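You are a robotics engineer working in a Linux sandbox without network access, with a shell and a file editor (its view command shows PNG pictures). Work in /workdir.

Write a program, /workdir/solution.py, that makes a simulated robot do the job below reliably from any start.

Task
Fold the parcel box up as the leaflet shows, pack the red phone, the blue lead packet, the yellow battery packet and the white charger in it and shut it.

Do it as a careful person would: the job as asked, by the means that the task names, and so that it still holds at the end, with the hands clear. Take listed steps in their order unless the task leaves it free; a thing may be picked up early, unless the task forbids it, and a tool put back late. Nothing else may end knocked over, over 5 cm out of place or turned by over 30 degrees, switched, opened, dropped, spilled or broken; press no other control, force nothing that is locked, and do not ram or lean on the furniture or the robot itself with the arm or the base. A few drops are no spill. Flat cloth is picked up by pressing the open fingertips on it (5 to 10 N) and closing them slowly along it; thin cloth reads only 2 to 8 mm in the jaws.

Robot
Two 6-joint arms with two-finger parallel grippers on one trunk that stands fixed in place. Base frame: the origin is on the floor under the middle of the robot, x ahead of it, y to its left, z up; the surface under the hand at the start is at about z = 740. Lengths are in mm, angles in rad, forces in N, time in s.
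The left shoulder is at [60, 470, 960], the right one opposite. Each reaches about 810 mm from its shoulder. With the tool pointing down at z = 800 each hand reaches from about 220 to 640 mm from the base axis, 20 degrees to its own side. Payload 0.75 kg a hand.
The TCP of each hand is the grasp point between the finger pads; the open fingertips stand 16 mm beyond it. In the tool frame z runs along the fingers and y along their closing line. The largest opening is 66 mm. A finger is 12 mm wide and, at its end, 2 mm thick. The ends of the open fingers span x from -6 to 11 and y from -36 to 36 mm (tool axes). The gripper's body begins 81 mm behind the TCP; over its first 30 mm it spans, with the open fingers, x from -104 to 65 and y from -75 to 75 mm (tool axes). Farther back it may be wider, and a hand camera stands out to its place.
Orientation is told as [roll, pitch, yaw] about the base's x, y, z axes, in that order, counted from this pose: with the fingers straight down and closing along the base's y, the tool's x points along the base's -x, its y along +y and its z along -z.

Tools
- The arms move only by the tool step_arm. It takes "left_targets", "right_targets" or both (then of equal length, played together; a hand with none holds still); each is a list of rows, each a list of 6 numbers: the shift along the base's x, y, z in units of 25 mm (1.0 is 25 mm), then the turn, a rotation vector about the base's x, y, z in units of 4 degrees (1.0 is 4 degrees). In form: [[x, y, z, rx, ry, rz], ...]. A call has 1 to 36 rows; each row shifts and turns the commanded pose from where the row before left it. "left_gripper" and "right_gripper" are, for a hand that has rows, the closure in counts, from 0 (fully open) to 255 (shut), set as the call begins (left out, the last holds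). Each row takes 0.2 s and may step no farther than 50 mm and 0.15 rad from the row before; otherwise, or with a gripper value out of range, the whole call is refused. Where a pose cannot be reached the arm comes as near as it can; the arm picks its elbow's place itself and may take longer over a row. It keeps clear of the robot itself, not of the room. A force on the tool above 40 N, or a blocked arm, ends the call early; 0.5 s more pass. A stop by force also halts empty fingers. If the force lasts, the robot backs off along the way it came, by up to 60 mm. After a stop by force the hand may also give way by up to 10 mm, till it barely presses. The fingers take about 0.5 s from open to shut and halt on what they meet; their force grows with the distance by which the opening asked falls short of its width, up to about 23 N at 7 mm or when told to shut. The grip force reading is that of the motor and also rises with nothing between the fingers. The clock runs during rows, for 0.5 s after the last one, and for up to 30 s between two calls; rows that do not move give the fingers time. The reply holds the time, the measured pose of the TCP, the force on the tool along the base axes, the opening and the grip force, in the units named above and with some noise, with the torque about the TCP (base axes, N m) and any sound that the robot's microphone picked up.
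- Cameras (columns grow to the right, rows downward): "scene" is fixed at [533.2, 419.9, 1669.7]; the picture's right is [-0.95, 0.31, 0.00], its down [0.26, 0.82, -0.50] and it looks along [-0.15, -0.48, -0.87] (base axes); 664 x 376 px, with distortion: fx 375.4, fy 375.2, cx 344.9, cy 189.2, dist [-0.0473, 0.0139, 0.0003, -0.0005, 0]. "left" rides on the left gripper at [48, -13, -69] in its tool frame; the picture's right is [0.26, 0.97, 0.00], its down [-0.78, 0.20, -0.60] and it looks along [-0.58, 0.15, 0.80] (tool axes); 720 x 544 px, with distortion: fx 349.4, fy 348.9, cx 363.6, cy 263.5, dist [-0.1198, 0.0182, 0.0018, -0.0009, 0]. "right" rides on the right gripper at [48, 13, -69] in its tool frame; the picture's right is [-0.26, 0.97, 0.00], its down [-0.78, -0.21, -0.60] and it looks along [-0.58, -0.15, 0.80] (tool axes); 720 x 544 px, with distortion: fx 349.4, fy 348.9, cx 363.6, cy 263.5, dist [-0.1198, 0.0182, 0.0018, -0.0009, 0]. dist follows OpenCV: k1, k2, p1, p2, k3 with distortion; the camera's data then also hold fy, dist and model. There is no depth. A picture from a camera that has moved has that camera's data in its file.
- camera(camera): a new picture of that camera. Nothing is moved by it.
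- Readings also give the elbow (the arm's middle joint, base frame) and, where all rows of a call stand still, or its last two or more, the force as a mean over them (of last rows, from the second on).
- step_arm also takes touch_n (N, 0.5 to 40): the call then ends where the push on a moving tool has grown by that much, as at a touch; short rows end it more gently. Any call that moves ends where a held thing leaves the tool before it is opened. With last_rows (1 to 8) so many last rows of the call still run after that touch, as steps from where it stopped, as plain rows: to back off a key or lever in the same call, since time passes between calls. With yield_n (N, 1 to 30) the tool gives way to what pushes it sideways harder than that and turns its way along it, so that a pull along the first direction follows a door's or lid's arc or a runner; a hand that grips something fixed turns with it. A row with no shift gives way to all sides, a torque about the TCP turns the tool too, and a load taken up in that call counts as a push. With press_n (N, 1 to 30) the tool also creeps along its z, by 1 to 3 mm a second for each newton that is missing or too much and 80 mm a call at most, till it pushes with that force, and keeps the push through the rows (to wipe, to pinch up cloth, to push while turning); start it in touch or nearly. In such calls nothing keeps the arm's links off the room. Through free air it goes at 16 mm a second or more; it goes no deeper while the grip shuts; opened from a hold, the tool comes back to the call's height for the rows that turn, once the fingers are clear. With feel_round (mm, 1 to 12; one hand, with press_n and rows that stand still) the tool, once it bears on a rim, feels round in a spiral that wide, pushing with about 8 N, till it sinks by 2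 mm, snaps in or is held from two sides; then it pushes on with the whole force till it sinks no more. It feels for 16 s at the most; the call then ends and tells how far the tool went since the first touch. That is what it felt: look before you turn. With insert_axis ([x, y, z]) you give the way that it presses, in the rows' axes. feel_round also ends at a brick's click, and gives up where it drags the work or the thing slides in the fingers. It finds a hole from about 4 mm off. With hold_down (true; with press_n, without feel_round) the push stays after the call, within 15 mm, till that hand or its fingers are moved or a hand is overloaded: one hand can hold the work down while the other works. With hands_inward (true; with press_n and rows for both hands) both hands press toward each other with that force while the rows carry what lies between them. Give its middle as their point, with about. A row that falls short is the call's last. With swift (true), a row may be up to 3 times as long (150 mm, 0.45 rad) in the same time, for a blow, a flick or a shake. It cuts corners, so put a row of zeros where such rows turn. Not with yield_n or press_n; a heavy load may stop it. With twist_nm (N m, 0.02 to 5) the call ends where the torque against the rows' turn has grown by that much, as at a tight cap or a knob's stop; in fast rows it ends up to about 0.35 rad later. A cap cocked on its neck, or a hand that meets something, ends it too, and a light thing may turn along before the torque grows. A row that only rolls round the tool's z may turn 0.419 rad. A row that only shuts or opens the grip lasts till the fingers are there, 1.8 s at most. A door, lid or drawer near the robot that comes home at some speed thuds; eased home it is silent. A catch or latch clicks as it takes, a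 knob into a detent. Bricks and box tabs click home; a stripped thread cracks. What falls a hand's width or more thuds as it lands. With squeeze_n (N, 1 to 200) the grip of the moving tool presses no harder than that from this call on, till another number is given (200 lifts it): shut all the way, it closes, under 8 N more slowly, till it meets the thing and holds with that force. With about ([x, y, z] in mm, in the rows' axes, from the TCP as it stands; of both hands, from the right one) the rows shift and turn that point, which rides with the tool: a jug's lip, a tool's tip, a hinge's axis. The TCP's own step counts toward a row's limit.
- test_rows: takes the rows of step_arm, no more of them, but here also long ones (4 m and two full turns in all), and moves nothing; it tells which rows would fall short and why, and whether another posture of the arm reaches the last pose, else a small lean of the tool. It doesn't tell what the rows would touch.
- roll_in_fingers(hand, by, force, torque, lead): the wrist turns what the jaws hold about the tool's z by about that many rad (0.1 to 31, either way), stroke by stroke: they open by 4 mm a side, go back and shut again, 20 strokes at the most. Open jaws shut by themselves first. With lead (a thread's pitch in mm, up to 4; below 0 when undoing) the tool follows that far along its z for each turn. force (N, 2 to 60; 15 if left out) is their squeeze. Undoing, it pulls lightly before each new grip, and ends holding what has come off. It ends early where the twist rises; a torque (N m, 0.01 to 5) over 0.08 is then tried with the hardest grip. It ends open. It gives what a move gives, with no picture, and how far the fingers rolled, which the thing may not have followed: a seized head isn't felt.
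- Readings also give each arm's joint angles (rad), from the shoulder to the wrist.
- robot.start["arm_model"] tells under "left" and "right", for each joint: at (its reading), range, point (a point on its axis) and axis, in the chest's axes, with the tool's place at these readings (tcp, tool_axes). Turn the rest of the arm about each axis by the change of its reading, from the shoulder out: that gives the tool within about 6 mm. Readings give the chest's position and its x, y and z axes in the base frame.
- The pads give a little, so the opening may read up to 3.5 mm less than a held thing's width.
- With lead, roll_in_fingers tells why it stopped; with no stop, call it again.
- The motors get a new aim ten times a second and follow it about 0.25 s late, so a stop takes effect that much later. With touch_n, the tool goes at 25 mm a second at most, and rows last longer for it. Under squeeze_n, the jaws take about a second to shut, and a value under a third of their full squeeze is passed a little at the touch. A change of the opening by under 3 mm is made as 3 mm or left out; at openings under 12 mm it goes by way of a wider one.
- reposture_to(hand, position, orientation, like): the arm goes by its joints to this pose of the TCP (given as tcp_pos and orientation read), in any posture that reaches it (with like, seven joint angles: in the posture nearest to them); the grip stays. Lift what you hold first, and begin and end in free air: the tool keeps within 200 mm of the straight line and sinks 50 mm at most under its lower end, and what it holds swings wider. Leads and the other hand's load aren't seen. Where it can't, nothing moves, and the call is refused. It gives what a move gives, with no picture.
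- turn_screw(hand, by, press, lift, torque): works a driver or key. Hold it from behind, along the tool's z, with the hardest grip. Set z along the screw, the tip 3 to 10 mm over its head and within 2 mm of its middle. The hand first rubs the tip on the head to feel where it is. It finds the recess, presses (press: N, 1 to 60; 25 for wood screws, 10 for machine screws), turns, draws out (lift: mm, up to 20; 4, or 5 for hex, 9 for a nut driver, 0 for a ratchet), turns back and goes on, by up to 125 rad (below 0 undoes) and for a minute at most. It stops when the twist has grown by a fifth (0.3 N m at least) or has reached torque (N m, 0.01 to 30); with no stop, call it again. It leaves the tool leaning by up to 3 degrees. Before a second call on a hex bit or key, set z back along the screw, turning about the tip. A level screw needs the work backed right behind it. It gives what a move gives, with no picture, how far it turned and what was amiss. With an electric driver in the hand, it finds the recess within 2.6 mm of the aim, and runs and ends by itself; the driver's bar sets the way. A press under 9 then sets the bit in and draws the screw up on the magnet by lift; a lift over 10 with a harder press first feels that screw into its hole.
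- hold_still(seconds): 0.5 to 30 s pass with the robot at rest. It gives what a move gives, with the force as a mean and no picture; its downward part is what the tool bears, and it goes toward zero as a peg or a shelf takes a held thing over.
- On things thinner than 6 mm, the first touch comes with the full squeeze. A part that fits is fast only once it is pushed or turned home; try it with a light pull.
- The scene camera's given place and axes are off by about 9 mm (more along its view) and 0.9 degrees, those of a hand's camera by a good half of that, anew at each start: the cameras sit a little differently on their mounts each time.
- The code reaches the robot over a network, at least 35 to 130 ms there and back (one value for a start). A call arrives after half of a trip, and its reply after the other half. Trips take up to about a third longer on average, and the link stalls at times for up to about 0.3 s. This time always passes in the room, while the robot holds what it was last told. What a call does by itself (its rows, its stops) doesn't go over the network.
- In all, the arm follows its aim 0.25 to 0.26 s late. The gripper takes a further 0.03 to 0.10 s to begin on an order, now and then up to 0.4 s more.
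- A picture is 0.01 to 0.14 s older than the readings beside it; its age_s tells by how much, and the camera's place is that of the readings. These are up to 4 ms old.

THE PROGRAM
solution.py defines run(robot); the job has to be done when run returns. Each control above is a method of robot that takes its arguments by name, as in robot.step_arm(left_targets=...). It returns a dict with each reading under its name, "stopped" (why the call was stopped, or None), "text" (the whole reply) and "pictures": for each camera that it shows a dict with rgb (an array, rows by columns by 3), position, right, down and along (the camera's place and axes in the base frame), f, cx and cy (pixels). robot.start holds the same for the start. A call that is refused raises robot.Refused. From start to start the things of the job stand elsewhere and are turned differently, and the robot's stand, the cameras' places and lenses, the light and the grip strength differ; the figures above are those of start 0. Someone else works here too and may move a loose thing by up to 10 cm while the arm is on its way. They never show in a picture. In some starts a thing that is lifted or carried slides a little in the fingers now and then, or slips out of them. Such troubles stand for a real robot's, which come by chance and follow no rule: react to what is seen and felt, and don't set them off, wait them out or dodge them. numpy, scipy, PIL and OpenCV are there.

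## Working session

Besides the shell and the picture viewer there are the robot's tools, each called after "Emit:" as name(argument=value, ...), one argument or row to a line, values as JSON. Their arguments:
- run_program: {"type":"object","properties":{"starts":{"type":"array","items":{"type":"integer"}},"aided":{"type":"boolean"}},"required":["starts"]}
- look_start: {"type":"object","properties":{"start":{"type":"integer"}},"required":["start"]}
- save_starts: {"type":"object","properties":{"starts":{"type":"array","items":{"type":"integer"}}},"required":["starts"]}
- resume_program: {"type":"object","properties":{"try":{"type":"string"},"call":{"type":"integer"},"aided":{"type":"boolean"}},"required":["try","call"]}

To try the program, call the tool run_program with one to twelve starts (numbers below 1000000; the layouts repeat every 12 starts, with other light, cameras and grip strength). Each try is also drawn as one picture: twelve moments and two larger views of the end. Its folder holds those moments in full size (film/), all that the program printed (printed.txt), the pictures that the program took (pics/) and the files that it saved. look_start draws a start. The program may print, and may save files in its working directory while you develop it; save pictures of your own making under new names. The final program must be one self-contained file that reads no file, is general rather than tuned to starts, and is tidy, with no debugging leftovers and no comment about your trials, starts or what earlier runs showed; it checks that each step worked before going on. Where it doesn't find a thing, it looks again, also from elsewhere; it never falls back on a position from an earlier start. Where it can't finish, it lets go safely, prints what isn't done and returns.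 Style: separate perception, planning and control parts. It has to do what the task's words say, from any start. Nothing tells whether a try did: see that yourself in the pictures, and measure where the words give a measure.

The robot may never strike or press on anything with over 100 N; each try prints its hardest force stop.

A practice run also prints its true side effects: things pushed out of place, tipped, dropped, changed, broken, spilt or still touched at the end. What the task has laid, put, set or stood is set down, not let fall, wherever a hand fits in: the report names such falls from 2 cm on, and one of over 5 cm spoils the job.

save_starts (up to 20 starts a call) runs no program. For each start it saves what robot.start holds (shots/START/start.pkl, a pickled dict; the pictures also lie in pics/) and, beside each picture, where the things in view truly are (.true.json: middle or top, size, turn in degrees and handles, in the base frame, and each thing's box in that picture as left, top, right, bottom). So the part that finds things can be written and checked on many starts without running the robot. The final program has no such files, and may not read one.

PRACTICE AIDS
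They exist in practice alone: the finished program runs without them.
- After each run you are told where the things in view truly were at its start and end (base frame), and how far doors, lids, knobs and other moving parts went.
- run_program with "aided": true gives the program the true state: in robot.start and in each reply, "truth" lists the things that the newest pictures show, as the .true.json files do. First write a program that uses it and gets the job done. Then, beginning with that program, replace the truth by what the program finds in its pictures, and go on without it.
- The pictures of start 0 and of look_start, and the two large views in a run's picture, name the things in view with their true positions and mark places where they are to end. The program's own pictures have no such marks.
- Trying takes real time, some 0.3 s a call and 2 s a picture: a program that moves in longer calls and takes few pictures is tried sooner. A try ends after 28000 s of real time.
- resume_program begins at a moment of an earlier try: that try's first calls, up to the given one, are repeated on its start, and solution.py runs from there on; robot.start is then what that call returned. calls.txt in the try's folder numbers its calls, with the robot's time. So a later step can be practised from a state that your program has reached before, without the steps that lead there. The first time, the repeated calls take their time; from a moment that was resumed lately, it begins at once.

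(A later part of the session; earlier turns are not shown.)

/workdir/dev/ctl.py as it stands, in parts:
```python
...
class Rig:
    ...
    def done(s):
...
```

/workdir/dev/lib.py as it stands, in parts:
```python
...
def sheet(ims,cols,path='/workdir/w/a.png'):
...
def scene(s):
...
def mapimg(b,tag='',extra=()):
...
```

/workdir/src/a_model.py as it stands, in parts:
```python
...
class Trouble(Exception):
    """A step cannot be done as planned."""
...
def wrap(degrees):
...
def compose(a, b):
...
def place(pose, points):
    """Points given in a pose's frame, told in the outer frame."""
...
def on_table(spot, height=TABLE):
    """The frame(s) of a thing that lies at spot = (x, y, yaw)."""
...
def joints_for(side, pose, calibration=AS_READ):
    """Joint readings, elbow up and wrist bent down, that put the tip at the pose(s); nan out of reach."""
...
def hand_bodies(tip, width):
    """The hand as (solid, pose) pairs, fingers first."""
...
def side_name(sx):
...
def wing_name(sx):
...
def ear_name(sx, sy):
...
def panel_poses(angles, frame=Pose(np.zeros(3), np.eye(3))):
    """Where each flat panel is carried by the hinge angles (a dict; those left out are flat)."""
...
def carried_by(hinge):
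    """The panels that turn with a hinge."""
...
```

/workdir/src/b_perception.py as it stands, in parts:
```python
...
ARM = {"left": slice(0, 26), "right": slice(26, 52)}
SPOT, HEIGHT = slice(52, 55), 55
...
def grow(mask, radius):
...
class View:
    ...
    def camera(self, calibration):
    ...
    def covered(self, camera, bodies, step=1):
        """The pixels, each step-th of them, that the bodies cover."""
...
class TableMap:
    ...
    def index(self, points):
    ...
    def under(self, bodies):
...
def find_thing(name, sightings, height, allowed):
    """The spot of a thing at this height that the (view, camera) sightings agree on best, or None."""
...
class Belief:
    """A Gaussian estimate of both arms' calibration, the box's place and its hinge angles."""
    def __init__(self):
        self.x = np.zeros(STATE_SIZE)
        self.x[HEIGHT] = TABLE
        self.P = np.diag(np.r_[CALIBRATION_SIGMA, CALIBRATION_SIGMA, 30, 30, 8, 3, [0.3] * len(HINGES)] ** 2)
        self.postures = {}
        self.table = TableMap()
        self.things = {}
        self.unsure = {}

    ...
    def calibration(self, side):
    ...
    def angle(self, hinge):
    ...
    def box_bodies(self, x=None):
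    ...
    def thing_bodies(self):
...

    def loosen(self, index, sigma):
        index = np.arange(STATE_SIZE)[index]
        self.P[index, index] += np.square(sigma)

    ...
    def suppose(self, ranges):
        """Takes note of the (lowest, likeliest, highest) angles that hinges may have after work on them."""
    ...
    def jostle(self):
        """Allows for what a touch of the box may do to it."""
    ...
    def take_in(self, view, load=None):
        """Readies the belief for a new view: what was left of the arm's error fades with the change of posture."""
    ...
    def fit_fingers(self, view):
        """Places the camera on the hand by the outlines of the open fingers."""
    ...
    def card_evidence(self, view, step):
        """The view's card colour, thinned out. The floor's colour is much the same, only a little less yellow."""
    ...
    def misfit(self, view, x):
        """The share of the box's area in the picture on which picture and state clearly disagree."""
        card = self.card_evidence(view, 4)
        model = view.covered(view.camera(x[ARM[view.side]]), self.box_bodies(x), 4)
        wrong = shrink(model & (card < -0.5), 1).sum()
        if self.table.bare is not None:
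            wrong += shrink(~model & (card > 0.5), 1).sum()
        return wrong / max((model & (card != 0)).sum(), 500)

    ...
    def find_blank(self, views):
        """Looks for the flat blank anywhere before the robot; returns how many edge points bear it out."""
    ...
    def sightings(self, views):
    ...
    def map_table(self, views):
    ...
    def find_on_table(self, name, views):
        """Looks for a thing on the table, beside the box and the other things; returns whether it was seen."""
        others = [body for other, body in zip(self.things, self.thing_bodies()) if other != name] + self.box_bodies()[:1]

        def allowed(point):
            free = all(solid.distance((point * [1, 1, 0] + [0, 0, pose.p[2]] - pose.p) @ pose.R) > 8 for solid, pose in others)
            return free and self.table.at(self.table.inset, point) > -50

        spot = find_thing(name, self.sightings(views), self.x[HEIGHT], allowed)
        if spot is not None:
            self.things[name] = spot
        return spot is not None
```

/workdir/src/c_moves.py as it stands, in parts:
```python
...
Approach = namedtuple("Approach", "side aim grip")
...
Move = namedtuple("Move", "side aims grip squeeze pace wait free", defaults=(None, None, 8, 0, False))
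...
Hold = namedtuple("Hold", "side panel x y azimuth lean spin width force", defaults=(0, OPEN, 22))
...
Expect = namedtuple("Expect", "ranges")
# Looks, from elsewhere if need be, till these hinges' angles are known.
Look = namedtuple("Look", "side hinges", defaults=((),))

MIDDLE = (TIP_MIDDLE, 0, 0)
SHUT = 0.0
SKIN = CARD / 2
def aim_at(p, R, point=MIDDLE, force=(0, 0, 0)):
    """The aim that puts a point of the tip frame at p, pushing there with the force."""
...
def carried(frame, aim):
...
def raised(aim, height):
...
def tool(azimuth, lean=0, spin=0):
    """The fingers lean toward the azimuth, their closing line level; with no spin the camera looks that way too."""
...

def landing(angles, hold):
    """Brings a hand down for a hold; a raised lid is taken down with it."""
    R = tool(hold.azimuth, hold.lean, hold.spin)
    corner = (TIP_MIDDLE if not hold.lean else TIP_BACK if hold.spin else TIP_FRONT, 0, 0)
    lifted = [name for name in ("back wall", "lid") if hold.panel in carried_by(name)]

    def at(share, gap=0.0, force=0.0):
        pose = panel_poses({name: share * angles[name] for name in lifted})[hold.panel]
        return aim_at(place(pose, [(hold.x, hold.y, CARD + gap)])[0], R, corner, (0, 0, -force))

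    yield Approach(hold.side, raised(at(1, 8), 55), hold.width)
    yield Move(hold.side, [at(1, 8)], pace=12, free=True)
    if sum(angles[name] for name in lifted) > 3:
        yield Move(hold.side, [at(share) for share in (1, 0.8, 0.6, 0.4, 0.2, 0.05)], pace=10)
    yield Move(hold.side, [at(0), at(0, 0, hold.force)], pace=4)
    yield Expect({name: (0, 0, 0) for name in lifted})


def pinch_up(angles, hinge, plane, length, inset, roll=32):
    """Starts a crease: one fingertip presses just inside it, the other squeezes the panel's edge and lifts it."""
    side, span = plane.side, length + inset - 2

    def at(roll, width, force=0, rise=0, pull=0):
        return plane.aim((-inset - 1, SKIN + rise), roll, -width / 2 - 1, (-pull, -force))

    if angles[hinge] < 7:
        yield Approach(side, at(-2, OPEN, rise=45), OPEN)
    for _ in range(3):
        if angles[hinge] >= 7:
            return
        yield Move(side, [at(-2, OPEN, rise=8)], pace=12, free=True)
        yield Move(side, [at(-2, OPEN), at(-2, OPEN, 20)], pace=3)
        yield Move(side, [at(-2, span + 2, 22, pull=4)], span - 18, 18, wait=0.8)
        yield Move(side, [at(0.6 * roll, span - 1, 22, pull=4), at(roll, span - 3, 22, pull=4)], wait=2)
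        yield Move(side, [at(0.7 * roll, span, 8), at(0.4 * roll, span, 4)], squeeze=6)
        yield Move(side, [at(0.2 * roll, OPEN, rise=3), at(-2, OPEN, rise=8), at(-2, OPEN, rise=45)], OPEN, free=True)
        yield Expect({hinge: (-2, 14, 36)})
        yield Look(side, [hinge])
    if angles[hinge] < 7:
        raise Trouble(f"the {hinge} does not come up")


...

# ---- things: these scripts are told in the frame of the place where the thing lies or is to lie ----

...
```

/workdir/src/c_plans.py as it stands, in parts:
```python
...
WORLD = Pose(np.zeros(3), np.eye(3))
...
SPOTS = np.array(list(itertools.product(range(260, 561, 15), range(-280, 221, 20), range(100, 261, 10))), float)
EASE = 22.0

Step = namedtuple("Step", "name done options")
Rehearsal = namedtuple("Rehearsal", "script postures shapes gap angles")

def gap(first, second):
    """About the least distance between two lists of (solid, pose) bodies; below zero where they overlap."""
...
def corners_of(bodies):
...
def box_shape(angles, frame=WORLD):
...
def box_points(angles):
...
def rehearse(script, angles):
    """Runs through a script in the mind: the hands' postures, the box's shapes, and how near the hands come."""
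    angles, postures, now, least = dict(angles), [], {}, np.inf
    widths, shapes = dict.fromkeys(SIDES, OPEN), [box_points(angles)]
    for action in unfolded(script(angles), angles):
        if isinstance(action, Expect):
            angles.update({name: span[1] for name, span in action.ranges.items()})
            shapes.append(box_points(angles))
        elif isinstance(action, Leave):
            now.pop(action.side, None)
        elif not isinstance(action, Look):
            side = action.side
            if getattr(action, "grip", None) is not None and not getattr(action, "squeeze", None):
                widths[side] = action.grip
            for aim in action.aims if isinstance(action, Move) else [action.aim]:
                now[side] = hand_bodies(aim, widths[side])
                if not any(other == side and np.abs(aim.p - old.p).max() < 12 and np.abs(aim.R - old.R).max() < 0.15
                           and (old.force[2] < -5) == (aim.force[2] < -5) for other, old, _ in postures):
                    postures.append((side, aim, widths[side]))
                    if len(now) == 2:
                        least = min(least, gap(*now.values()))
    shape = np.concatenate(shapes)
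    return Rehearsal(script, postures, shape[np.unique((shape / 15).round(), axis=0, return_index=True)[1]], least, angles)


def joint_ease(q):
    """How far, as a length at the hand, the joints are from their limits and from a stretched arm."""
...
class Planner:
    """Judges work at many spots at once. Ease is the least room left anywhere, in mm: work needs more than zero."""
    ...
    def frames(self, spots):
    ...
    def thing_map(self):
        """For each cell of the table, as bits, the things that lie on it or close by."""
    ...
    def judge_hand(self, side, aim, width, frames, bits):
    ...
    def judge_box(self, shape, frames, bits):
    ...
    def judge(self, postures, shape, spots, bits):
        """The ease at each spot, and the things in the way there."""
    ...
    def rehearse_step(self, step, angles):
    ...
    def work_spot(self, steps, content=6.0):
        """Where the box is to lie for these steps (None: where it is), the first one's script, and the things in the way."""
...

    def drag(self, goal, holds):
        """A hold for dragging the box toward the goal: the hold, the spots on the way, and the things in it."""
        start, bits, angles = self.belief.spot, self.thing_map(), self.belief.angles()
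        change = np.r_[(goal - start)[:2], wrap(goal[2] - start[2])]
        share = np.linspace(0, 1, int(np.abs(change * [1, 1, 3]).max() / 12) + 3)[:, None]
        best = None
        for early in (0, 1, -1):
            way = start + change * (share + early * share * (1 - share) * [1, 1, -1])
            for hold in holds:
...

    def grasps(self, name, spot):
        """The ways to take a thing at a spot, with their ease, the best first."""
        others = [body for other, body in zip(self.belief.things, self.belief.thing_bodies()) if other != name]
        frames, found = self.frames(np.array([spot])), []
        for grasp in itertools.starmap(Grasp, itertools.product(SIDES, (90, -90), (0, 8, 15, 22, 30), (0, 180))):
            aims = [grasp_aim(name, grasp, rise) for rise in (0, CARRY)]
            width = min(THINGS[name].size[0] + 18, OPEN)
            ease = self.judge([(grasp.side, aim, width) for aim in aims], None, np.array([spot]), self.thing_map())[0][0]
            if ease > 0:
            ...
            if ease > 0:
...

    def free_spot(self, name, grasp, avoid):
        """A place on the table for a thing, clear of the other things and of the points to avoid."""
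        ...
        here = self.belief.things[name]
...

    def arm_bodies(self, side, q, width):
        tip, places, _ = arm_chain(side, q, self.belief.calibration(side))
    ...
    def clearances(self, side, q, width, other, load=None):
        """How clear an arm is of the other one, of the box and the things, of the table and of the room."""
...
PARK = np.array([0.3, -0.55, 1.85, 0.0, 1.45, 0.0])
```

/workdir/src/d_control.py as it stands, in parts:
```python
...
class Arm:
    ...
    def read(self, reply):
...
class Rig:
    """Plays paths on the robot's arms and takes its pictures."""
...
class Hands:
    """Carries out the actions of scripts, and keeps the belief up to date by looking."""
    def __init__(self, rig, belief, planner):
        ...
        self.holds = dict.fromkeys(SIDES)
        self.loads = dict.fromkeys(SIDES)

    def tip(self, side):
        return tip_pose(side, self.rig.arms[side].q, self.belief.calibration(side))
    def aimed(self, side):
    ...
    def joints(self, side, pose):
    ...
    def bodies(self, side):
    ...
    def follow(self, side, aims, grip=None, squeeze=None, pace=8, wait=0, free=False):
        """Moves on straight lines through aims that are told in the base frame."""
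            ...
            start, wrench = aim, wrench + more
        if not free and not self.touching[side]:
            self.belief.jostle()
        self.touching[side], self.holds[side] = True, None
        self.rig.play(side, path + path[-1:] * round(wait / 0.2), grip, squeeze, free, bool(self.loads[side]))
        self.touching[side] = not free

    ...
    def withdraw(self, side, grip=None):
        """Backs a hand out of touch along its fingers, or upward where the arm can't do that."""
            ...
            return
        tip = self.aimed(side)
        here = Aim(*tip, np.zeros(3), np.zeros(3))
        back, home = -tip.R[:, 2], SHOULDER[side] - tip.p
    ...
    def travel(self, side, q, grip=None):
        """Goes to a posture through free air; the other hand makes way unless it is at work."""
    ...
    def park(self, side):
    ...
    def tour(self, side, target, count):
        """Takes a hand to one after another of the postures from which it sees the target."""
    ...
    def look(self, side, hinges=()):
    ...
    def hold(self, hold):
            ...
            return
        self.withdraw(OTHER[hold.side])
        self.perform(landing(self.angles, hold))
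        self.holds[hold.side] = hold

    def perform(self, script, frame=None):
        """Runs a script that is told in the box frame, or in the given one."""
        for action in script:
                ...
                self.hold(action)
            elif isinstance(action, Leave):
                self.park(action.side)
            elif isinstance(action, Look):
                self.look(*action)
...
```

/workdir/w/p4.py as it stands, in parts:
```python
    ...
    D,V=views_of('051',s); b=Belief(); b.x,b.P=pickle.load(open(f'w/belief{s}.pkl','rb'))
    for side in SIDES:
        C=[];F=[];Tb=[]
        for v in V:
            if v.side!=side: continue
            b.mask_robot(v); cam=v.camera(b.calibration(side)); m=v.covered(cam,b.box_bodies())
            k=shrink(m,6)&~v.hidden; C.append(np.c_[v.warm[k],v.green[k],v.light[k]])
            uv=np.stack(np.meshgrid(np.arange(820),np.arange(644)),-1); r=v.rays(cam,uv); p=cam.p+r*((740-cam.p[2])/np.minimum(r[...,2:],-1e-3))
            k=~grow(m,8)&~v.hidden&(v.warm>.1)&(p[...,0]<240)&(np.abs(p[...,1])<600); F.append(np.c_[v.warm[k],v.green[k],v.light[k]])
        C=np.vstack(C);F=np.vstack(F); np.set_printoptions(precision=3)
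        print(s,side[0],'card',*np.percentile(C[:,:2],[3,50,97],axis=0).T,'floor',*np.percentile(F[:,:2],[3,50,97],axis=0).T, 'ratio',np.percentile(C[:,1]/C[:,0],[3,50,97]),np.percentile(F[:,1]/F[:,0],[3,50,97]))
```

```bash
cd /workdir; python - <<'E'
p='src/c_moves.py'; s=open(p).read()
a=s.index('def landing('); b=s.index('def pinch_up(')
s=s[:a]+'''def flattened(hold):
    """The hinges that a hold takes down with it."""
    return [name for name in ("back wall", "lid") if hold.panel in carried_by(name)]


def hold_aim(hold, angles, gap=0.0, force=0.0):
    corner = (TIP_MIDDLE if not hold.lean else TIP_BACK if hold.spin else TIP_FRONT, 0, 0)
    point = place(panel_poses(angles)[hold.panel], [(hold.x, hold.y, CARD + gap)])[0] if angles else (hold.x, hold.y, CARD + gap)
    return aim_at(point, tool(hold.azimuth, hold.lean, hold.spin), corner, (0, 0, -force))


def landing(angles, hold):
    """Brings a hand down for a hold."""
    def at(share, gap=0.0, force=0.0):
        return hold_aim(hold, {name: share * angles[name] for name in flattened(hold)}, gap, force)

    yield Approach(hold.side, raised(at(1, 8), 55), hold.width)
    yield Move(hold.side, [at(1, 8)], pace=12, free=True)
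    if sum(angles[name] for name in flattened(hold)) > 3:
        yield Move(hold.side, [at(share) for share in (1, 0.8, 0.6, 0.4, 0.2, 0.05)], pace=10)
    yield Move(hold.side, [at(0), at(0, 0, hold.force)], pace=4)
    yield Expect({name: (0, 0, 0) for name in flattened(hold) if angles[name] > 1})


'''+s[b:]
s=s.replace('''Look = namedtuple("Look", "side hinges", defaults=((),))
''','''Look = namedtuple("Look", "side hinges", defaults=((),))
# Picks a thing up from wherever it lies.
Take = namedtuple("Take", "name grasp")
''')
a=s.index('# ---- things: these scripts')
s=s[:a]+'''# ---- things ----

Grasp = namedtuple("Grasp", "side azimuth lean spin")
CARRY = 75.0


def grasp_aim(name, grasp, rise=0.0, force=0.0):
    """The aim for holding a thing across its width, in the thing's frame."""
    point = (0, 0, THINGS[name].size[2] / 2 - 2 + rise)
    return aim_at(point, tool(grasp.azimuth, grasp.lean, grasp.spin), force=(0, 0, -force))


def grasp_opening(name):
    return min(THINGS[name].size[0] + 18, OPEN)


def berth_frame(name):
    return on_table((*THINGS[name].berth, 0), CARD)


def set_down(name, grasp, frame):
    def at(rise, force=0):
        return carried(frame, grasp_aim(name, grasp, rise, force))

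    yield Move(grasp.side, [at(CARRY), at(28)], pace=10, free=True)
    yield Move(grasp.side, [at(0), at(0, 3)], pace=4)
    yield Move(grasp.side, [at(0)], THINGS[name].size[0] + 4, wait=0.4)
    yield Move(grasp.side, [at(110)], pace=10, free=True)


def stow(angles, name, take, azimuth):
    put = take._replace(azimuth=azimuth)
    yield Take(name, take)
    yield Approach(put.side, carried(berth_frame(name), grasp_aim(name, put, CARRY)), None)
    yield from set_down(name, put, berth_frame(name))


# ---- the leaflet's steps: the least angles that show each to be done, and the scripts that can do it ----

Step = namedtuple("Step", "name least options")
FLIPS = (1, -1)


def variants(script, *choices):
    return [lambda angles, chosen=chosen: script(angles, *chosen) for chosen in itertools.product(*choices)]


def side_step(sx):
    holds = [Hold(side, "base", -18 * sx, 68 * HANDED[side], -90 * HANDED[side], lean) for lean in (33, 24) for side in SIDES]
    return Step(f"fold up the {side_name(sx)}", {side_name(sx): 85}, variants(fold_side, [sx], holds, FLIPS))


def ear_step(sx, sy):
    side, wall = ("left", "front wall") if sy > 0 else ("right", "back wall")
    holds = [Hold(side, wall, 0, -108 * sy, 90 * sy, lean) for lean in (30, 20)]
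    return Step(f"turn in the {ear_name(sx, sy)}", {ear_name(sx, sy): 82}, variants(fold_ear, [sx], [sy], holds, (30, 24)))


def front_steps():
    near, far = ([Hold("right", "base", 0, y, -90, lean, 0, 12) for lean in (33, 25)] for y in (20, 76))
    return [Step("crease the inner wall", {"inner wall": 55}, variants(crease_inner_wall, near, FLIPS)),
            Step("raise the front wall", {"front wall": 28}, variants(raise_front_wall, near, FLIPS)),
            Step("lock the front wall", {"front wall": 83}, variants(lock_front_wall, far, FLIPS, FLIPS, FLIPS))]


def back_step():
    holds = [Hold("left", "base", 0, 8, 90, lean, 180) for lean in (33, 25)]
    return Step("raise the back wall", {"back wall": 22, "lid": 7}, variants(raise_back_wall, holds, FLIPS))


def lid_steps():
    def holds(x):
        return [Hold("left", "lid", x, 164, 90, lean) for lean in (33, 25)]

    wings = [Step(f"fold in the {wing_name(sx)}", {wing_name(sx): 93}, variants(fold_wing, [sx], holds(-8 * sx), FLIPS))
             for sx in (1, -1)]
    return [*wings, Step("crease the tuck flap", {"flap": 45}, variants(fold_flap, holds(8), FLIPS)),
            Step("lift the lid", {"back wall": 9, "lid": 7}, variants(lift_lid, ["right"], FLIPS)),
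            Step("shut the lid", {"back wall": 82, "lid": 86}, variants(shut_lid, ["left"], FLIPS, FLIPS))]


FOLDING = [side_step(1), side_step(-1), *(ear_step(sx, sy) for sy in (1, -1) for sx in (1, -1)), *front_steps(), back_step()]
CLOSING = lid_steps()
'''
open(p,'w').write(s)

p='src/c_plans.py'; s=open(p).read()
s=s.replace('Step = namedtuple("Step", "name done options")\n','')
s=s.replace("        elif not isinstance(action, Look):\n","        elif not isinstance(action, (Look, Take)):\n")
s=s.replace("EASE = 22.0\n",'''EASE = 22.0
DRAG_POINTS = (("base", 0, 0), ("base", 60, 0), ("base", -60, 0), ("front wall", 0, -110), ("back wall", 0, 118),
               ("lid", 0, 170), ("lid", 0, 250))
''')
a=s.index('    def drag(self'); b=s.index('    def grasps(self')
s=s[:a]+'''    def drag(self, goal):
        """A hold for dragging the box toward the goal: the hold, the spots on the way, and the things in it."""
        start, bits, angles = self.belief.spot, self.thing_map(), self.belief.angles()
        change = np.r_[(goal - start)[:2], wrap(goal[2] - start[2])]
        share = np.linspace(0, 1, int(np.abs(change * [1, 1, 3]).max() / 12) + 3)[:, None]
        ways = start + change * (share + np.array([0, 1, -1])[:, None, None] * share * (1 - share) * [1, 1, -1])
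        spots, best = ways.reshape(-1, 3), (-np.inf,)
        for point in DRAG_POINTS:
            if point[0] == "front wall" and angles["front wall"] > 3 or point[0] == "base" and self.belief.packed:
                continue
            holds = [Hold(side, *point, azimuth, lean, spin, OPEN, 18) for side in SIDES for azimuth in range(0, 360, 45)
                     for lean, spin in ((0, 0), (15, 0), (15, 180), (30, 0), (30, 180))]
            lifted = {name: angles[name] for name in flattened(holds[0])}
            pressed = {**angles, **dict.fromkeys(lifted, 0.0)}
            standing = [body for body in box_shape(pressed) if corners_of([body])[:, 2].max() > 12]
            room, touched = self.judge_box(box_points(pressed), self.frames(spots), bits)
            room, touched = room - min(room[0] - 4, 0), touched & ~touched[0]
            cost = np.hypot(*point[1:]) / (25 if self.belief.packed else 100) + sum(lifted.values()) / 5
            for hold in holds:
                aim = hold_aim(hold, {}, 0, hold.force)
                ease, met = self.judge_hand(hold.side, aim, OPEN, self.frames(spots), bits)
                if ease[0] < 1:
                    continue
                above = raised(hold_aim(hold, lifted, 8), 55)
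                first = self.judge_hand(hold.side, above, OPEN, self.frames(spots[:1]), bits)[0]
                ease = np.minimum.accumulate(np.minimum(np.minimum(ease, first), room).reshape(ways.shape[:2]), 1)
                for k, count in enumerate((ease > 1).sum(1)):
                    blocked = np.bitwise_or.reduce((met | touched).reshape(ways.shape[:2])[k, :count])
                    merit = 60 * count / len(share) + min(ease[k, count - 1], 15) - 8.0 * np.bitwise_count(blocked)
                    merit -= bool(k) + hold.lean / 15 + cost
                    if count > 2 and merit > best[0] and not (standing and min(
                            gap(hand_bodies(pose, OPEN), standing) for pose in (aim, raised(aim, 40))) < 6):
                        best = merit, hold, ways[k, :count], blocked
        if len(best) == 1:
            raise Trouble("no hand can drag the box")
        return best[1:]

'''+s[b:]
a=s.index('    def grasps(self'); b=s.index('    def free_spot(self')
s=s[:a]+'''    def grasps(self, name):
        """The ways to take a thing where it lies, the best first."""
        spots, bits, found = np.array([self.belief.things[name]]), self.thing_map(), []
        others = [body for other, body in zip(self.belief.things, self.belief.thing_bodies()) if other != name]
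        for grasp in itertools.starmap(Grasp, itertools.product(SIDES, (90, -90), (0, 8, 15, 22, 30), (0, 180))):
            aims = [grasp_aim(name, grasp, rise) for rise in (0, CARRY)]
            ease = self.judge([(grasp.side, aim, OPEN) for aim in aims], None, spots, bits)[0][0]
            if ease > 0:
                hand = hand_bodies(carried(self.frames(spots[0]), aims[0]), grasp_opening(name))
                ease = min(ease, gap(hand, others + self.belief.box_bodies()) + 6)
            if ease > 0:
                found.append((min(ease, 12) - grasp.lean / 30, grasp))
        return [grasp for _, grasp in sorted(found, reverse=True)]

    def stow_step(self, name):
        """The step that packs a thing: each way to take it, with each way round that leaves the hand room in the box."""
        takes, options, box = {}, [], box_shape(self.belief.angles())[1:]
        for grasp in self.grasps(name):
            takes.setdefault(grasp._replace(azimuth=0), grasp)
        for take, azimuth in itertools.product(takes.values(), (90, -90)):
            aims = [carried(berth_frame(name), grasp_aim(name, take._replace(azimuth=azimuth), rise)) for rise in (0, 40, CARRY)]
            if min(gap(hand_bodies(aim, THINGS[name].size[0] + 4), box) for aim in aims) > 3:
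                options += variants(stow, [name], [take], [azimuth])
        return Step(f"pack the {name}", {}, options)

'''+s[b:]
open(p,'w').write(s)

p='src/b_perception.py'; s=open(p).read()
s=s.replace("        self.things = {}\n","        self.things, self.packed = {}, {}\n")
s=s.replace('''    def loosen(self''','''    def packed_bodies(self, x):
        frame = on_table(x[SPOT], x[HEIGHT])
        return [(THING_SOLIDS[name], compose(frame, on_table(spot, CARD))) for name, spot in self.packed.items()]

    def loosen(self''')
s=s.replace('''        card = self.card_evidence(view, 4)
        model = view.covered(view.camera(x[ARM[view.side]]), self.box_bodies(x), 4)
''','''        camera = view.camera(x[ARM[view.side]])
        card = self.card_evidence(view, 4) * ~grow(view.covered(camera, self.packed_bodies(x) + self.thing_bodies(), 4), 3)
        model = view.covered(camera, self.box_bodies(x), 4)
''')
s=s.replace('''        if spot is not None:
            self.things[name] = spot
        return spot is not None''','''        if spot is not None:
            before = self.things.get(name, spot)[2]
            self.things[name] = np.r_[spot[:2], before + wrap(2 * (spot[2] - before)) / 2]
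        return spot is not None

    def find_in_box(self, name, views):
        """Looks for a thing on the floor of the box; returns whether it was seen."""
        frame = self.frame

        def allowed(point):
            return (np.abs((point - frame.p) @ frame.R)[:2] < (SIDE_X, BACK_Y)).all()

        spot = find_thing(name, self.sightings(views), self.x[HEIGHT] + CARD, allowed)
        if spot is not None:
            self.packed[name] = np.r_[(spot[:2] - frame.p[:2]) @ frame.R[:2, :2], spot[2] - self.spot[2]]
            self.things.pop(name, None)
        return spot is not None''')
open(p,'w').write(s)

p='src/d_control.py'; s=open(p).read()
s=s.replace('''        self.loads = dict.fromkeys(SIDES)
''','''        self.loads = dict.fromkeys(SIDES)
        self.pressed_down = {side: {} for side in SIDES}
''')
s=s.replace('''        if not free and not self.touching[side]:
            self.belief.jostle()
''','''        if not free and not self.touching[side]:
            self.belief.jostle()
        if grip:
            self.loads[side] = None
''')
s=s.replace('''        tip = self.aimed(side)
        here = Aim''','''        self.belief.suppose({name: (0, angle / 3, angle + 6) for name, angle in self.pressed_down[side].items()})
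        self.pressed_down[side] = {}
        tip = self.aimed(side)
        here = Aim''')
s=s.replace('''        self.withdraw(OTHER[hold.side])
        self.perform(landing(self.angles, hold))
        self.holds[hold.side] = hold
''','''        for side in SIDES:
            self.withdraw(side)
        self.look(hold.side, flattened(hold))
        lifted = {name: self.angles[name] for name in flattened(hold) if self.angles[name] > 4}
        self.perform(landing(self.angles, hold))
        self.holds[hold.side], self.pressed_down[hold.side] = hold, lifted

    def drag(self, hold, way):
        """Slides the box along a list of spots, unless it turns out not to lie at the first."""
        self.park(OTHER[hold.side])
        self.hold(hold)
        offset = self.belief.spot - way[0]
        if np.abs(offset).max() < 15:
            way = way + offset * np.linspace(1, 0, len(way))[:, None]
            aims = [carried(on_table(spot, self.belief.x[HEIGHT]), hold_aim(hold, {}, 0, hold.force)) for spot in way]
            pulls = [(b.p - a.p) / max(np.linalg.norm(b.p - a.p), 6) * 0.35 * hold.force for a, b in itertools.pairwise(aims)]
            self.belief.x[SPOT] = way[-1]
            self.belief.loosen(SPOT, (6, 6, 3))
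            self.follow(hold.side, [aim._replace(force=aim.force + pull) for aim, pull in zip(aims[1:], pulls)] + aims[-1:], pace=13)
        self.withdraw(hold.side)
        self.look(hold.side)

    def take(self, name, grasp):
        """Picks a thing up, after a close look at it."""
        side, expected = grasp.side, self.belief.things[name]

        def at(rise):
            return carried(on_table(self.belief.things[name], self.belief.x[HEIGHT]), grasp_aim(name, grasp, rise))

        self.travel(side, self.joints(side, at(CARRY)), OPEN)
        view = self.rig.view(side)
        self.belief.take_in(view)
        if not self.belief.find_on_table(name, [view]):
            raise Mislaid(name, self.belief.things.pop(name))
        if np.abs(self.belief.things[name] - expected).max() > 18:
            raise Trouble(f"the {name} has been moved")
        self.follow(side, [at(30)], grasp_opening(name), pace=14, free=True)
        self.follow(side, [at(0)], pace=6)
        self.follow(side, [at(0)], SHUT, wait=0.8)
        if abs(self.rig.arms[side].width + 1.5 - THINGS[name].size[0]) > 5:
            raise Mislaid(name, self.belief.things.pop(name))
        aim, lifted = grasp_aim(name, grasp), at(CARRY)
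        self.loads[side] = THING_SOLIDS[name], Pose(-aim.p @ aim.R, aim.R.T)
        del self.belief.things[name]
        self.follow(side, [lifted], pace=10, free=True)
''')
s=s.replace('''            elif isinstance(action, Leave):
                self.park(action.side)
''','''            elif isinstance(action, Take):
                self.take(*action)
            elif isinstance(action, Leave):
                self.park(action.side)
''')
s=s.replace('''    def perform(self, script, frame=None):
        """Runs a script that is told in the box frame, or in the given one."""''','''    def perform(self, script, frame=None):
        """Runs a script that is told in the box frame, or else in the given frame."""''')
s=s.replace("raise Mislaid(name, self.belief.things.pop(name))\n        if np.abs","del self.belief.things[name]\n            raise Trouble(f\"the {name} is no longer where it was\")\n        if np.abs")
s=s.replace("            raise Mislaid(name, self.belief.things.pop(name))\n","            raise Trouble(f\"the fingers missed the {name}\")\n")
open(p,'w').write(s)
E
cat > src/e_job.py <<'E'


# ======================================================================================
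# The job
# ======================================================================================

# Postures from which the hand cameras see the whole table: hand, place of the tip, azimuth and lean.
SURVEY = (("right", (450, -100, 1000), 180, 0), ("right", (420, -400, 1050), 90, 0), ("right", (380, -260, 1050), -90, 0),
          ("left", (420, 60, 1000), -90, 5), ("left", (380, 330, 1040), -90, 0), ("left", (480, 200, 1040), 0, 0),
          ("left", (430, 150, 1040), 90, 0))


class Job:
    """Goes through the steps, checks each, and does again what hasn't worked."""

    def __init__(self, robot):
        self.rig, self.belief = Rig(robot), Belief()
        self.planner = Planner(self.belief)
        self.hands = Hands(self.rig, self.belief, self.planner)
        self.done = []

    def overviews(self, stops, lower=0):
        for side, tip, azimuth, lean in stops:
            self.hands.travel(side, joints_for(side, Pose(tip - lower * UP, tool(azimuth, lean))), OPEN)
            yield self.rig.view(side)

    def survey(self):
        """Calibrates the cameras and finds the blank, the table and the things."""
        views = [self.rig.view(side, self.rig.robot.start) for side in SIDES]
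        for view in views:
            self.belief.fit_fingers(view)
        prior = self.belief.x.copy(), self.belief.P.copy()
        for lower in (0, 40):
            self.belief.x, self.belief.P = prior[0].copy(), prior[1].copy()
            views = views[-2:] + list(self.overviews(SURVEY, lower))
            if self.belief.find_blank(views) > 100:
                break
        else:
            raise Trouble("the flat box is nowhere to be seen")
        self.belief.map_table(views)
        for name in THINGS:
            self.belief.find_on_table(name, views)
        self.belief.map_table(views)

    def locate(self, name, side="left", near=None):
        """Looks for a thing that isn't known to be on the table or in the box: first near a place, then everywhere."""
        def close_views():
            for _ in self.hands.tour(side, np.r_[near[:2], self.belief.x[HEIGHT]], 3):
                yield self.hands.observe(side)[0]

        if name in self.belief.things or name in self.belief.packed:
            return
        for view in itertools.chain(close_views() if near is not None else [], self.overviews(SURVEY[::-1], 30)):
            if self.belief.find_in_box(name, [view]) or self.belief.find_on_table(name, [view]):
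                return
        raise Trouble(f"the {name} is nowhere to be seen")

    def move_aside(self, blocked, spots):
        """Takes the first of the things that are in the way to a place clear of the box at all these spots."""
        name = next(name for k, name in enumerate(THINGS) if blocked >> k & 1)
        grasps = self.planner.grasps(name)
        if not grasps:
            raise Trouble(f"no hand can take the {name}")
        grasp, spot = self.planner.free_spot(name, grasps, spots)
        frame = on_table(spot, self.belief.x[HEIGHT])
        self.hands.take(name, grasp)
        self.hands.travel(grasp.side, self.hands.joints(grasp.side, carried(frame, grasp_aim(name, grasp, CARRY))))
        self.hands.perform(set_down(name, grasp, frame), WORLD)
        self.belief.things[name] = spot

    def arrange(self, steps):
        """Brings the box to where the first step, and as many after it as can be, is within reach; returns its script."""
        for _ in range(12):
            goal, script, blocked = self.planner.work_spot(steps)
            if script and not blocked:
                return script
            spots = [self.belief.spot]
            if goal is not None:
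                hold, way, crossed = self.planner.drag(goal)
                blocked, spots = blocked | crossed, [*way, goal]
            for side in SIDES:
                self.hands.withdraw(side)
            if blocked:
                self.move_aside(blocked, np.array(spots))
            else:
                self.hands.drag(hold, way)
        raise Trouble("the box can't be brought within reach")

    def recover(self, trouble, hinges=()):
        """Lets go after a mishap and finds out how things stand."""
        print(f"Trying again: {trouble}.")
        last = {side: self.hands.tip(side).p for side in SIDES if self.hands.loads[side]}
        self.let_go()
        self.belief.loosen(SPOT, (6, 6, 3))
        self.belief.suppose({name: (-10, self.belief.angle(name), 124) for name in hinges})
        self.hands.look("left")
        self.hands.look("left", hinges)
        for name in THINGS:
            self.locate(name, *next(iter(last.items()), ()))

    def fold(self, steps):
        """Does the first of these steps."""
        step = steps[0]

        def lack():
            return max(least - self.belief.angle(name) for name, least in step.least.items())

        for attempt in range(4):
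            try:
                self.hands.perform(self.arrange(steps)(self.hands.angles))
            except Trouble as trouble:
                self.recover(trouble, list(step.least))
            if lack() <= 3 * attempt:
                return self.done.append(step.name)
        raise Trouble(f"could not {step.name}")

    def pack(self, name):
        for _ in range(6):
            try:
                self.locate(name)
                if name in self.belief.packed:
                    return self.done.append(f"pack the {name}")
                steps = [self.planner.stow_step(other) for other in THINGS if other in self.belief.things]
                if not steps[0].options:
                    raise Trouble(f"no hand can take the {name}")
                self.hands.perform(self.arrange([step for step in steps if step.options])(self.hands.angles))
                side = min(SIDES, key=lambda side: np.linalg.norm(self.hands.tip(side).p - self.belief.frame.p))
                if not self.belief.find_in_box(name, [self.hands.observe(side)[0]]):
                    self.locate(name, side, self.belief.frame.p)
            except Trouble as trouble:
                self.recover(trouble)
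        raise Trouble(f"could not pack the {name}")

    def let_go(self):
        for side in SIDES:
            self.hands.withdraw(side, OPEN)
            self.hands.loads[side] = None

    def tasks(self):
        """All that has to be done, in order, as (name, function)."""
        yield "find the box and the things", self.survey
        for k, step in enumerate(FOLDING):
            yield step.name, lambda k=k: self.fold(FOLDING[k:])
        for name in THINGS:
            yield f"pack the {name}", lambda name=name: self.pack(name)
        for k, step in enumerate(CLOSING):
            yield step.name, lambda k=k: self.fold(CLOSING[k:])


def run(robot):
    job = Job(robot)
    tasks = list(job.tasks())
    try:
        while tasks:
            tasks[0][1]()
            del tasks[0]
        print("The box is packed and shut.")
    except (Trouble, robot.Refused) as trouble:
        print(f"Giving up: {trouble}. Not done: {'; '.join(name for name, _ in tasks)}.")
    try:
        job.let_go()
        for side in SIDES:
            job.hands.park(side)
    except (Trouble, robot.Refused) as trouble:
        print(f"The hands stay where they are: {trouble}.")
E
python - <<'E'
p='/workdir/src/c_plans.py'; s=open(p).read()
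a=s.index('    def free_spot(self'); b=s.index('    def arm_bodies(self')
s=s[:a]+'''    def free_spot(self, name, grasps, box_spots):
        """One of the grasps, and a place for the thing that is clear of the others and of the box at all its spots."""
        bits = self.thing_map() & ~np.uint8(1 << list(THINGS).index(name))
        taken = bits > 0
        for spot in box_spots:
            taken |= self.table.under(box_shape(self.belief.angles(), self.frames(spot)))
            taken |= self.table.under(box_shape({name: self.belief.angle(name) * (name not in ("back wall", "lid"))
                                                 for name in HINGES}, self.frames(spot)))
        room = np.minimum(ndimage.distance_transform_edt(~taken) * self.table.CELL - 25, self.table.inset - 10)
        here = self.belief.things[name]
        spots = np.array(list(itertools.product(range(240, 700, 20), range(-500, 501, 20), range(0, 360, 30))), float)
        spots = spots[self.table.at(room, spots) > THINGS[name].size[0] / 2]
        free = self.table.at(room, place(self.frames(spots), THING_SOLIDS[name].probes)).min(-1)
        cost = 0.02 * np.hypot(*(spots - here)[:, :2].T) + 0.01 * np.abs(wrap(spots[:, 2] - here[2]))
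        best = (-np.inf,)
        for grasp in grasps[:6] if len(spots) else []:
            postures = [(grasp.side, grasp_aim(name, grasp, rise), OPEN) for rise in (0, 110)]
            ease = np.minimum(self.judge(postures, None, spots, bits)[0], free)
            merit = np.where(ease > 0, ease - cost, -np.inf)
            if merit.max() > best[0] + 2:
                best = merit.max(), grasp, spots[merit.argmax()]
        if len(best) == 1:
            raise Trouble(f"there is no free place for the {name}")
        return best[1:]

'''+s[b:]
open(p,'w').write(s)
E
cat > dev/dry2.py <<'E'
"""kinematic dry run of the whole job on a surveyed scene"""
exec(open('/workdir/dev/lib.py').read())
import traceback
def dry(s,verbose=False):
    class A:
        def __init__(a,side): a.side=side; a.q=a.goal=PARK.copy(); a.wrench=np.zeros(6); a.width=66.
    class R:
        def __init__(r): r.arms={h:A(h) for h in SIDES}; r.calls=r.rows=r.pics=0; r.worst=[99,99]
        def view(r,side,reply=None): r.pics+=1
        def play(r,side,path,grip=None,squeeze=None,free=False,carrying=False):
            a=r.arms[side]; r.calls+=-(-len(path)//36); r.rows+=len(path)
            if grip is not None and not squeeze or grip==0: a.width=grip if grip or not r.thing else r.thing
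            for q,w in path[::3]+path[-1:]:
                c=job.planner.clearances(side,q,a.width,job.hands.bodies(OTHER[side])); r.worst=np.minimum(r.worst,c[[0,3]])
            a.q=a.goal=path[-1][0]; a.wrench=path[-1][1]
    job=Job.__new__(Job); job.rig=rig=R(); job.belief=b=scene(s); job.planner=Planner(b); job.hands=h=Hands(rig,b,job.planner); job.done=[]; rig.thing=0
    def observe(side): rig.pics+=1; b.unsure={}; return None,True
    h.observe=observe; b.take_in=lambda *a:None
    def fot(name,v): rig.thing=THINGS[name].size[0]-1; return True
    def fib(name,v): rig.thing=0; b.packed[name]=np.r_[THINGS[name].berth,0]; return True
    b.find_on_table=fot; b.find_in_box=fib; out=[]
    d0=h.drag
    def drag(hold,way): out.append(f'  drag {hold.side[0]} {hold.panel}{hold.x},{hold.y} az{hold.azimuth} l{hold.lean} s{hold.spin} -> {way[-1].round()}'); d0(hold,way)
    h.drag=drag; m0=job.move_aside
    def aside(bl,sp): old=dict(b.things); m0(bl,sp); out.extend(f'  aside {n} {old[n].round()} -> {b.things[n].round()}' for n in old if (old[n]!=b.things[n]).any()); rig.thing=0
    job.move_aside=aside
    def rec(t,*a): raise RuntimeError(t)
    job.recover=rec; T=time.time()
    for name,f in list(job.tasks())[1:]:
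        t=time.time(); rig.worst=[99,99]
        try: f()
        except Exception as e:
            out.append(f'FAIL {name}: {e}')
            if verbose or not isinstance(e,(RuntimeError,Trouble)): out.append(traceback.format_exc()[-900:])
            break
        if verbose or rig.worst[0]<5 or rig.worst[1]<0: out.append(f'{name} t{time.time()-t:.0f} gap/room {rig.worst}')
    print(f'== {s} {scene(s).spot.round()} calls {rig.calls} rows {rig.rows} pics {rig.pics} t{time.time()-T:.0f}\n'+'\n'.join(out),flush=True)
    return job
if __name__=='__main__':
    for s in sys.argv[1:]: dry(int(s.rstrip('v')),s.endswith('v'))
E
python dev/dry2.py 7v
```

```text
== 7 [380.  -5. 188.] calls 166 rows 1938 pics 51 t27
  drag r base0,0 az0 l0 s0 -> [ 395. -180.  200.]
fold up the right side t8 gap/room [16.1  8.2]
  drag r base0,0 az0 l0 s0 -> [ 395. -160.  180.]
fold up the left side t8 gap/room [10.3 23.4]
  drag r base0,0 az0 l0 s0 -> [410. -20. 180.]
turn in the right back ear t4 gap/room [44.8 31.5]
turn in the left back ear t1 gap/room [44.8 18. ]
turn in the right front ear t1 gap/room [44.8 31.5]
turn in the left front ear t1 gap/room [44.8 35.4]
crease the inner wall t1 gap/room [15.2 64.5]
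raise the front wall t0 gap/room [12.2 99. ]
lock the front wall t2 gap/room [ 6.8 17. ]
raise the back wall t0 gap/room [14. 93.]
FAIL pack the red phone: no hand can take the red phone
Traceback (most recent call last):
  File "/workdir/src/e_job.py", line 125, in pack
    raise Trouble(f"no hand can take the {name}")
Trouble: no hand can take the red phone

During handling of the above exception, another exception occurred:

Traceback (most recent call last):
  File "/workdir/dev/dry2.py", line 31, in dry
    try: f()
         ~^^
  File "/workdir/src/e_job.py", line 145, in <lambda>
    yield f"pack the {name}", lambda name=name: self.pack(name)
                                                ~~~~~~~~~^^^^^^
  File "/workdir/src/e_job.py", line 131, in pack
    self.recover(trouble)
    ~~~~~~~~~~~~^^^^^^^^^
  File "/workdir/dev/dry2.py", line 27, in rec
    def rec(t,*a): raise RuntimeError(t)
                   ^^^^^^^^^^^^^^^^^^^^^
RuntimeError: no hand can take the red phone
```

```bash
cd /workdir; cat > w/d1.py <<'E'
exec(open('/workdir/dev/lib.py').read())
for s in range(12):
    b=scene(s); P=Planner(b); o=[]
    for n in THINGS:
        g=P.grasps(n); sp=b.things[n]
        o.append(f"{n.split()[0]} {sp.round().astype(int)} d{np.hypot(*(sp[:2]-SHOULDER['left'][:2])):.0f} {len(g)}:{g[0].side[0]+str(g[0].lean) if g else ''}/{len(P.stow_step(n).options)}")
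    print(s,' | '.join(o))
b=scene(7); P=Planner(b); bits=P.thing_map()
for st in FOLDING[:2]:
    R=P.rehearse_step(st,b.angles()); print(st.name,[round(r.gap) for r in R],[len(r.postures) for r in R])
    for r in R:
        e,m=P.judge(r.postures,r.shapes,SPOTS,bits); k=e.argmax(); print('  ',e.max().round(1),SPOTS[k],(e>5).sum(),(e>0).sum(), P.judge(r.postures,r.shapes,np.array([[419,-124,180.]]),bits)[0])
E
python w/d1.py
```

```text
0 red [638 121 116] d675 0:/0 | blue [549 208  30] d555 14:l0/20 | yellow [ 607 -122  151] d806 0:/0 | white [527  48  28] d630 6:l15/12
1 red [347 242  88] d367 19:l0/20 | blue [383 377 130] d336 20:l0/20 | yellow [503 247 150] d496 20:l0/20 | white [528 365 126] d480 20:l0/20
2 red [319 237  72] d349 16:l0/20 | blue [410 368  20] d365 20:l0/20 | yellow [575 292  94] d545 14:l0/20 | white [442 218 139] d457 20:l0/20
3 red [285 128  68] d410 13:l0/20 | blue [355 235 114] d377 19:l0/20 | yellow [459 171 153] d499 20:l0/20 | white [510 289 -12] d485 20:l0/20
4 red [323 262   4] d336 20:l0/20 | blue [464 350  28] d422 20:l0/20 | yellow [601 162  86] d622 7:l15/14 | white [550 335  88] d508 18:l0/20
5 red [319 161  78] d403 16:l0/20 | blue [281 287  46] d287 7:l8/14 | yellow [460 106  34] d541 15:l0/20 | white [400 386  98] d351 20:l0/20
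6 red [325 131 112] d430 18:l0/22 | blue [313 264 156] d326 20:l0/20 | yellow [516 135  78] d566 13:l0/20 | white [437 357   1] d393 20:l0/20
7 red [291 368  84] d253 13:l0/20 | blue [418 271 144] d409 20:l0/20 | yellow [571 376  20] d520 20:l0/20 | white [305 284  53] d308 7:l0/14
8 red [424  98  76] d520 17:l0/20 | blue [431 278  22] d418 20:l0/20 | yellow [567 117 138] d617 0:/0 | white [277 234  38] d321 6:l15/12
9 red [356 245  60] d372 10:l0/18 | blue [479 368  58] d431 20:l0/20 | yellow [595 265 154] d573 18:l0/20 | white [466 279  48] d449 20:l0/20
10 red [377 120  84] d472 20:l0/20 | blue [429 239 122] d435 20:l0/20 | yellow [541 211 154] d546 20:l0/20 | white [325 248 122] d346 18:l0/20
11 red [401 222  88] d422 20:l0/20 | blue [605 268 154] d581 16:l0/20 | yellow [575 162 -12] d600 8:l15/16 | white [542 388  78] d489 14:l0/16
fold up the right side [17, 17, 16, 16, 12, 12, 10, 10] [18, 18, 18, 18, 18, 18, 18, 18]
   22.0 [ 410. -160.  200.] 117 176 [13.]
   22.0 [410.   0. 160.] 250 351 [-99.]
   22.0 [ 410. -160.  200.] 115 164 [13.]
   22.0 [410.   0. 160.] 251 353 [-99.]
   22.0 [ 410. -140.  200.] 89 132 [6.9]
   22.0 [410.   0. 160.] 226 317 [-99.]
   22.0 [ 410. -140.  200.] 91 145 [6.9]
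   22.0 [410.   0. 160.] 224 315 [-99.]
fold up the left side [17, 17, 16, 16, 12, 12, 10, 10] [18, 18, 18, 18, 18, 18, 18, 18]
   22.0 [ 320. -200.  180.] 573 695 [-13.5]
   22.0 [305.  20. 190.] 375 466 [-99.]
   22.0 [320. 180. 180.] 149 226 [-99.]
   22.0 [ 320. -200.  180.] 189 284 [-7.]
   22.0 [ 320. -180.  180.] 191 273 [-7.]
   22.0 [320. 180. 180.] 135 202 [-99.]
   22.0 [ 320. -180.  180.] 582 676 [-13.5]
   22.0 [305.  20. 190.] 356 430 [-99.]
```

```bash
cd /workdir; cat > w/d2.py <<'E'
exec(open('/workdir/dev/lib.py').read())
sheet([mapimg(scene(s),str(s)) for s in (0,8,3,10)],2)
b=scene(0); P=Planner(b); n='yellow battery packet'; sp=np.array([b.things[n]])
for g in itertools.starmap(Grasp, itertools.product(['right'], (90, -90), (15, 22, 30), (0, 180))):
    o=[]
    for r in (0,75):
        a=carried(P.frames(sp[0]),grasp_aim(n,g,r)); q=joints_for('right',a,b.calibration('right')); o+=[joint_ease(q),P.room(corners_of(hand_bodies(a,66)))]
    print(g,np.array(o))
E
python w/d2.py
```

```text
Grasp(side='right', azimuth=90, lean=15, spin=0) [-99.   29.2 -99.   31. ]
Grasp(side='right', azimuth=90, lean=15, spin=180) [-99.   30.7 -99.   31. ]
Grasp(side='right', azimuth=90, lean=22, spin=0) [-99.   38.2 -99.   38.2]
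Grasp(side='right', azimuth=90, lean=22, spin=180) [-99.  39. -99.  39.]
Grasp(side='right', azimuth=90, lean=30, spin=0) [-99.  48. -99.  48.]
Grasp(side='right', azimuth=90, lean=30, spin=180) [-99.   48.2 -99.   48.2]
Grasp(side='right', azimuth=-90, lean=15, spin=0) [-14.4   2.1 -99.   23.2]
Grasp(side='right', azimuth=-90, lean=15, spin=180) [-5.8  2.1 -2.9 23.2]
Grasp(side='right', azimuth=-90, lean=22, spin=0) [10.1 -0.8 13.8 19.9]
Grasp(side='right', azimuth=-90, lean=22, spin=180) [13.4 -0.8 18.9 19.9]
Grasp(side='right', azimuth=-90, lean=30, spin=0) [23.  -0.8 37.8 15.6]
Grasp(side='right', azimuth=-90, lean=30, spin=180) [24.8 -0.8 42.5 15.6]
```

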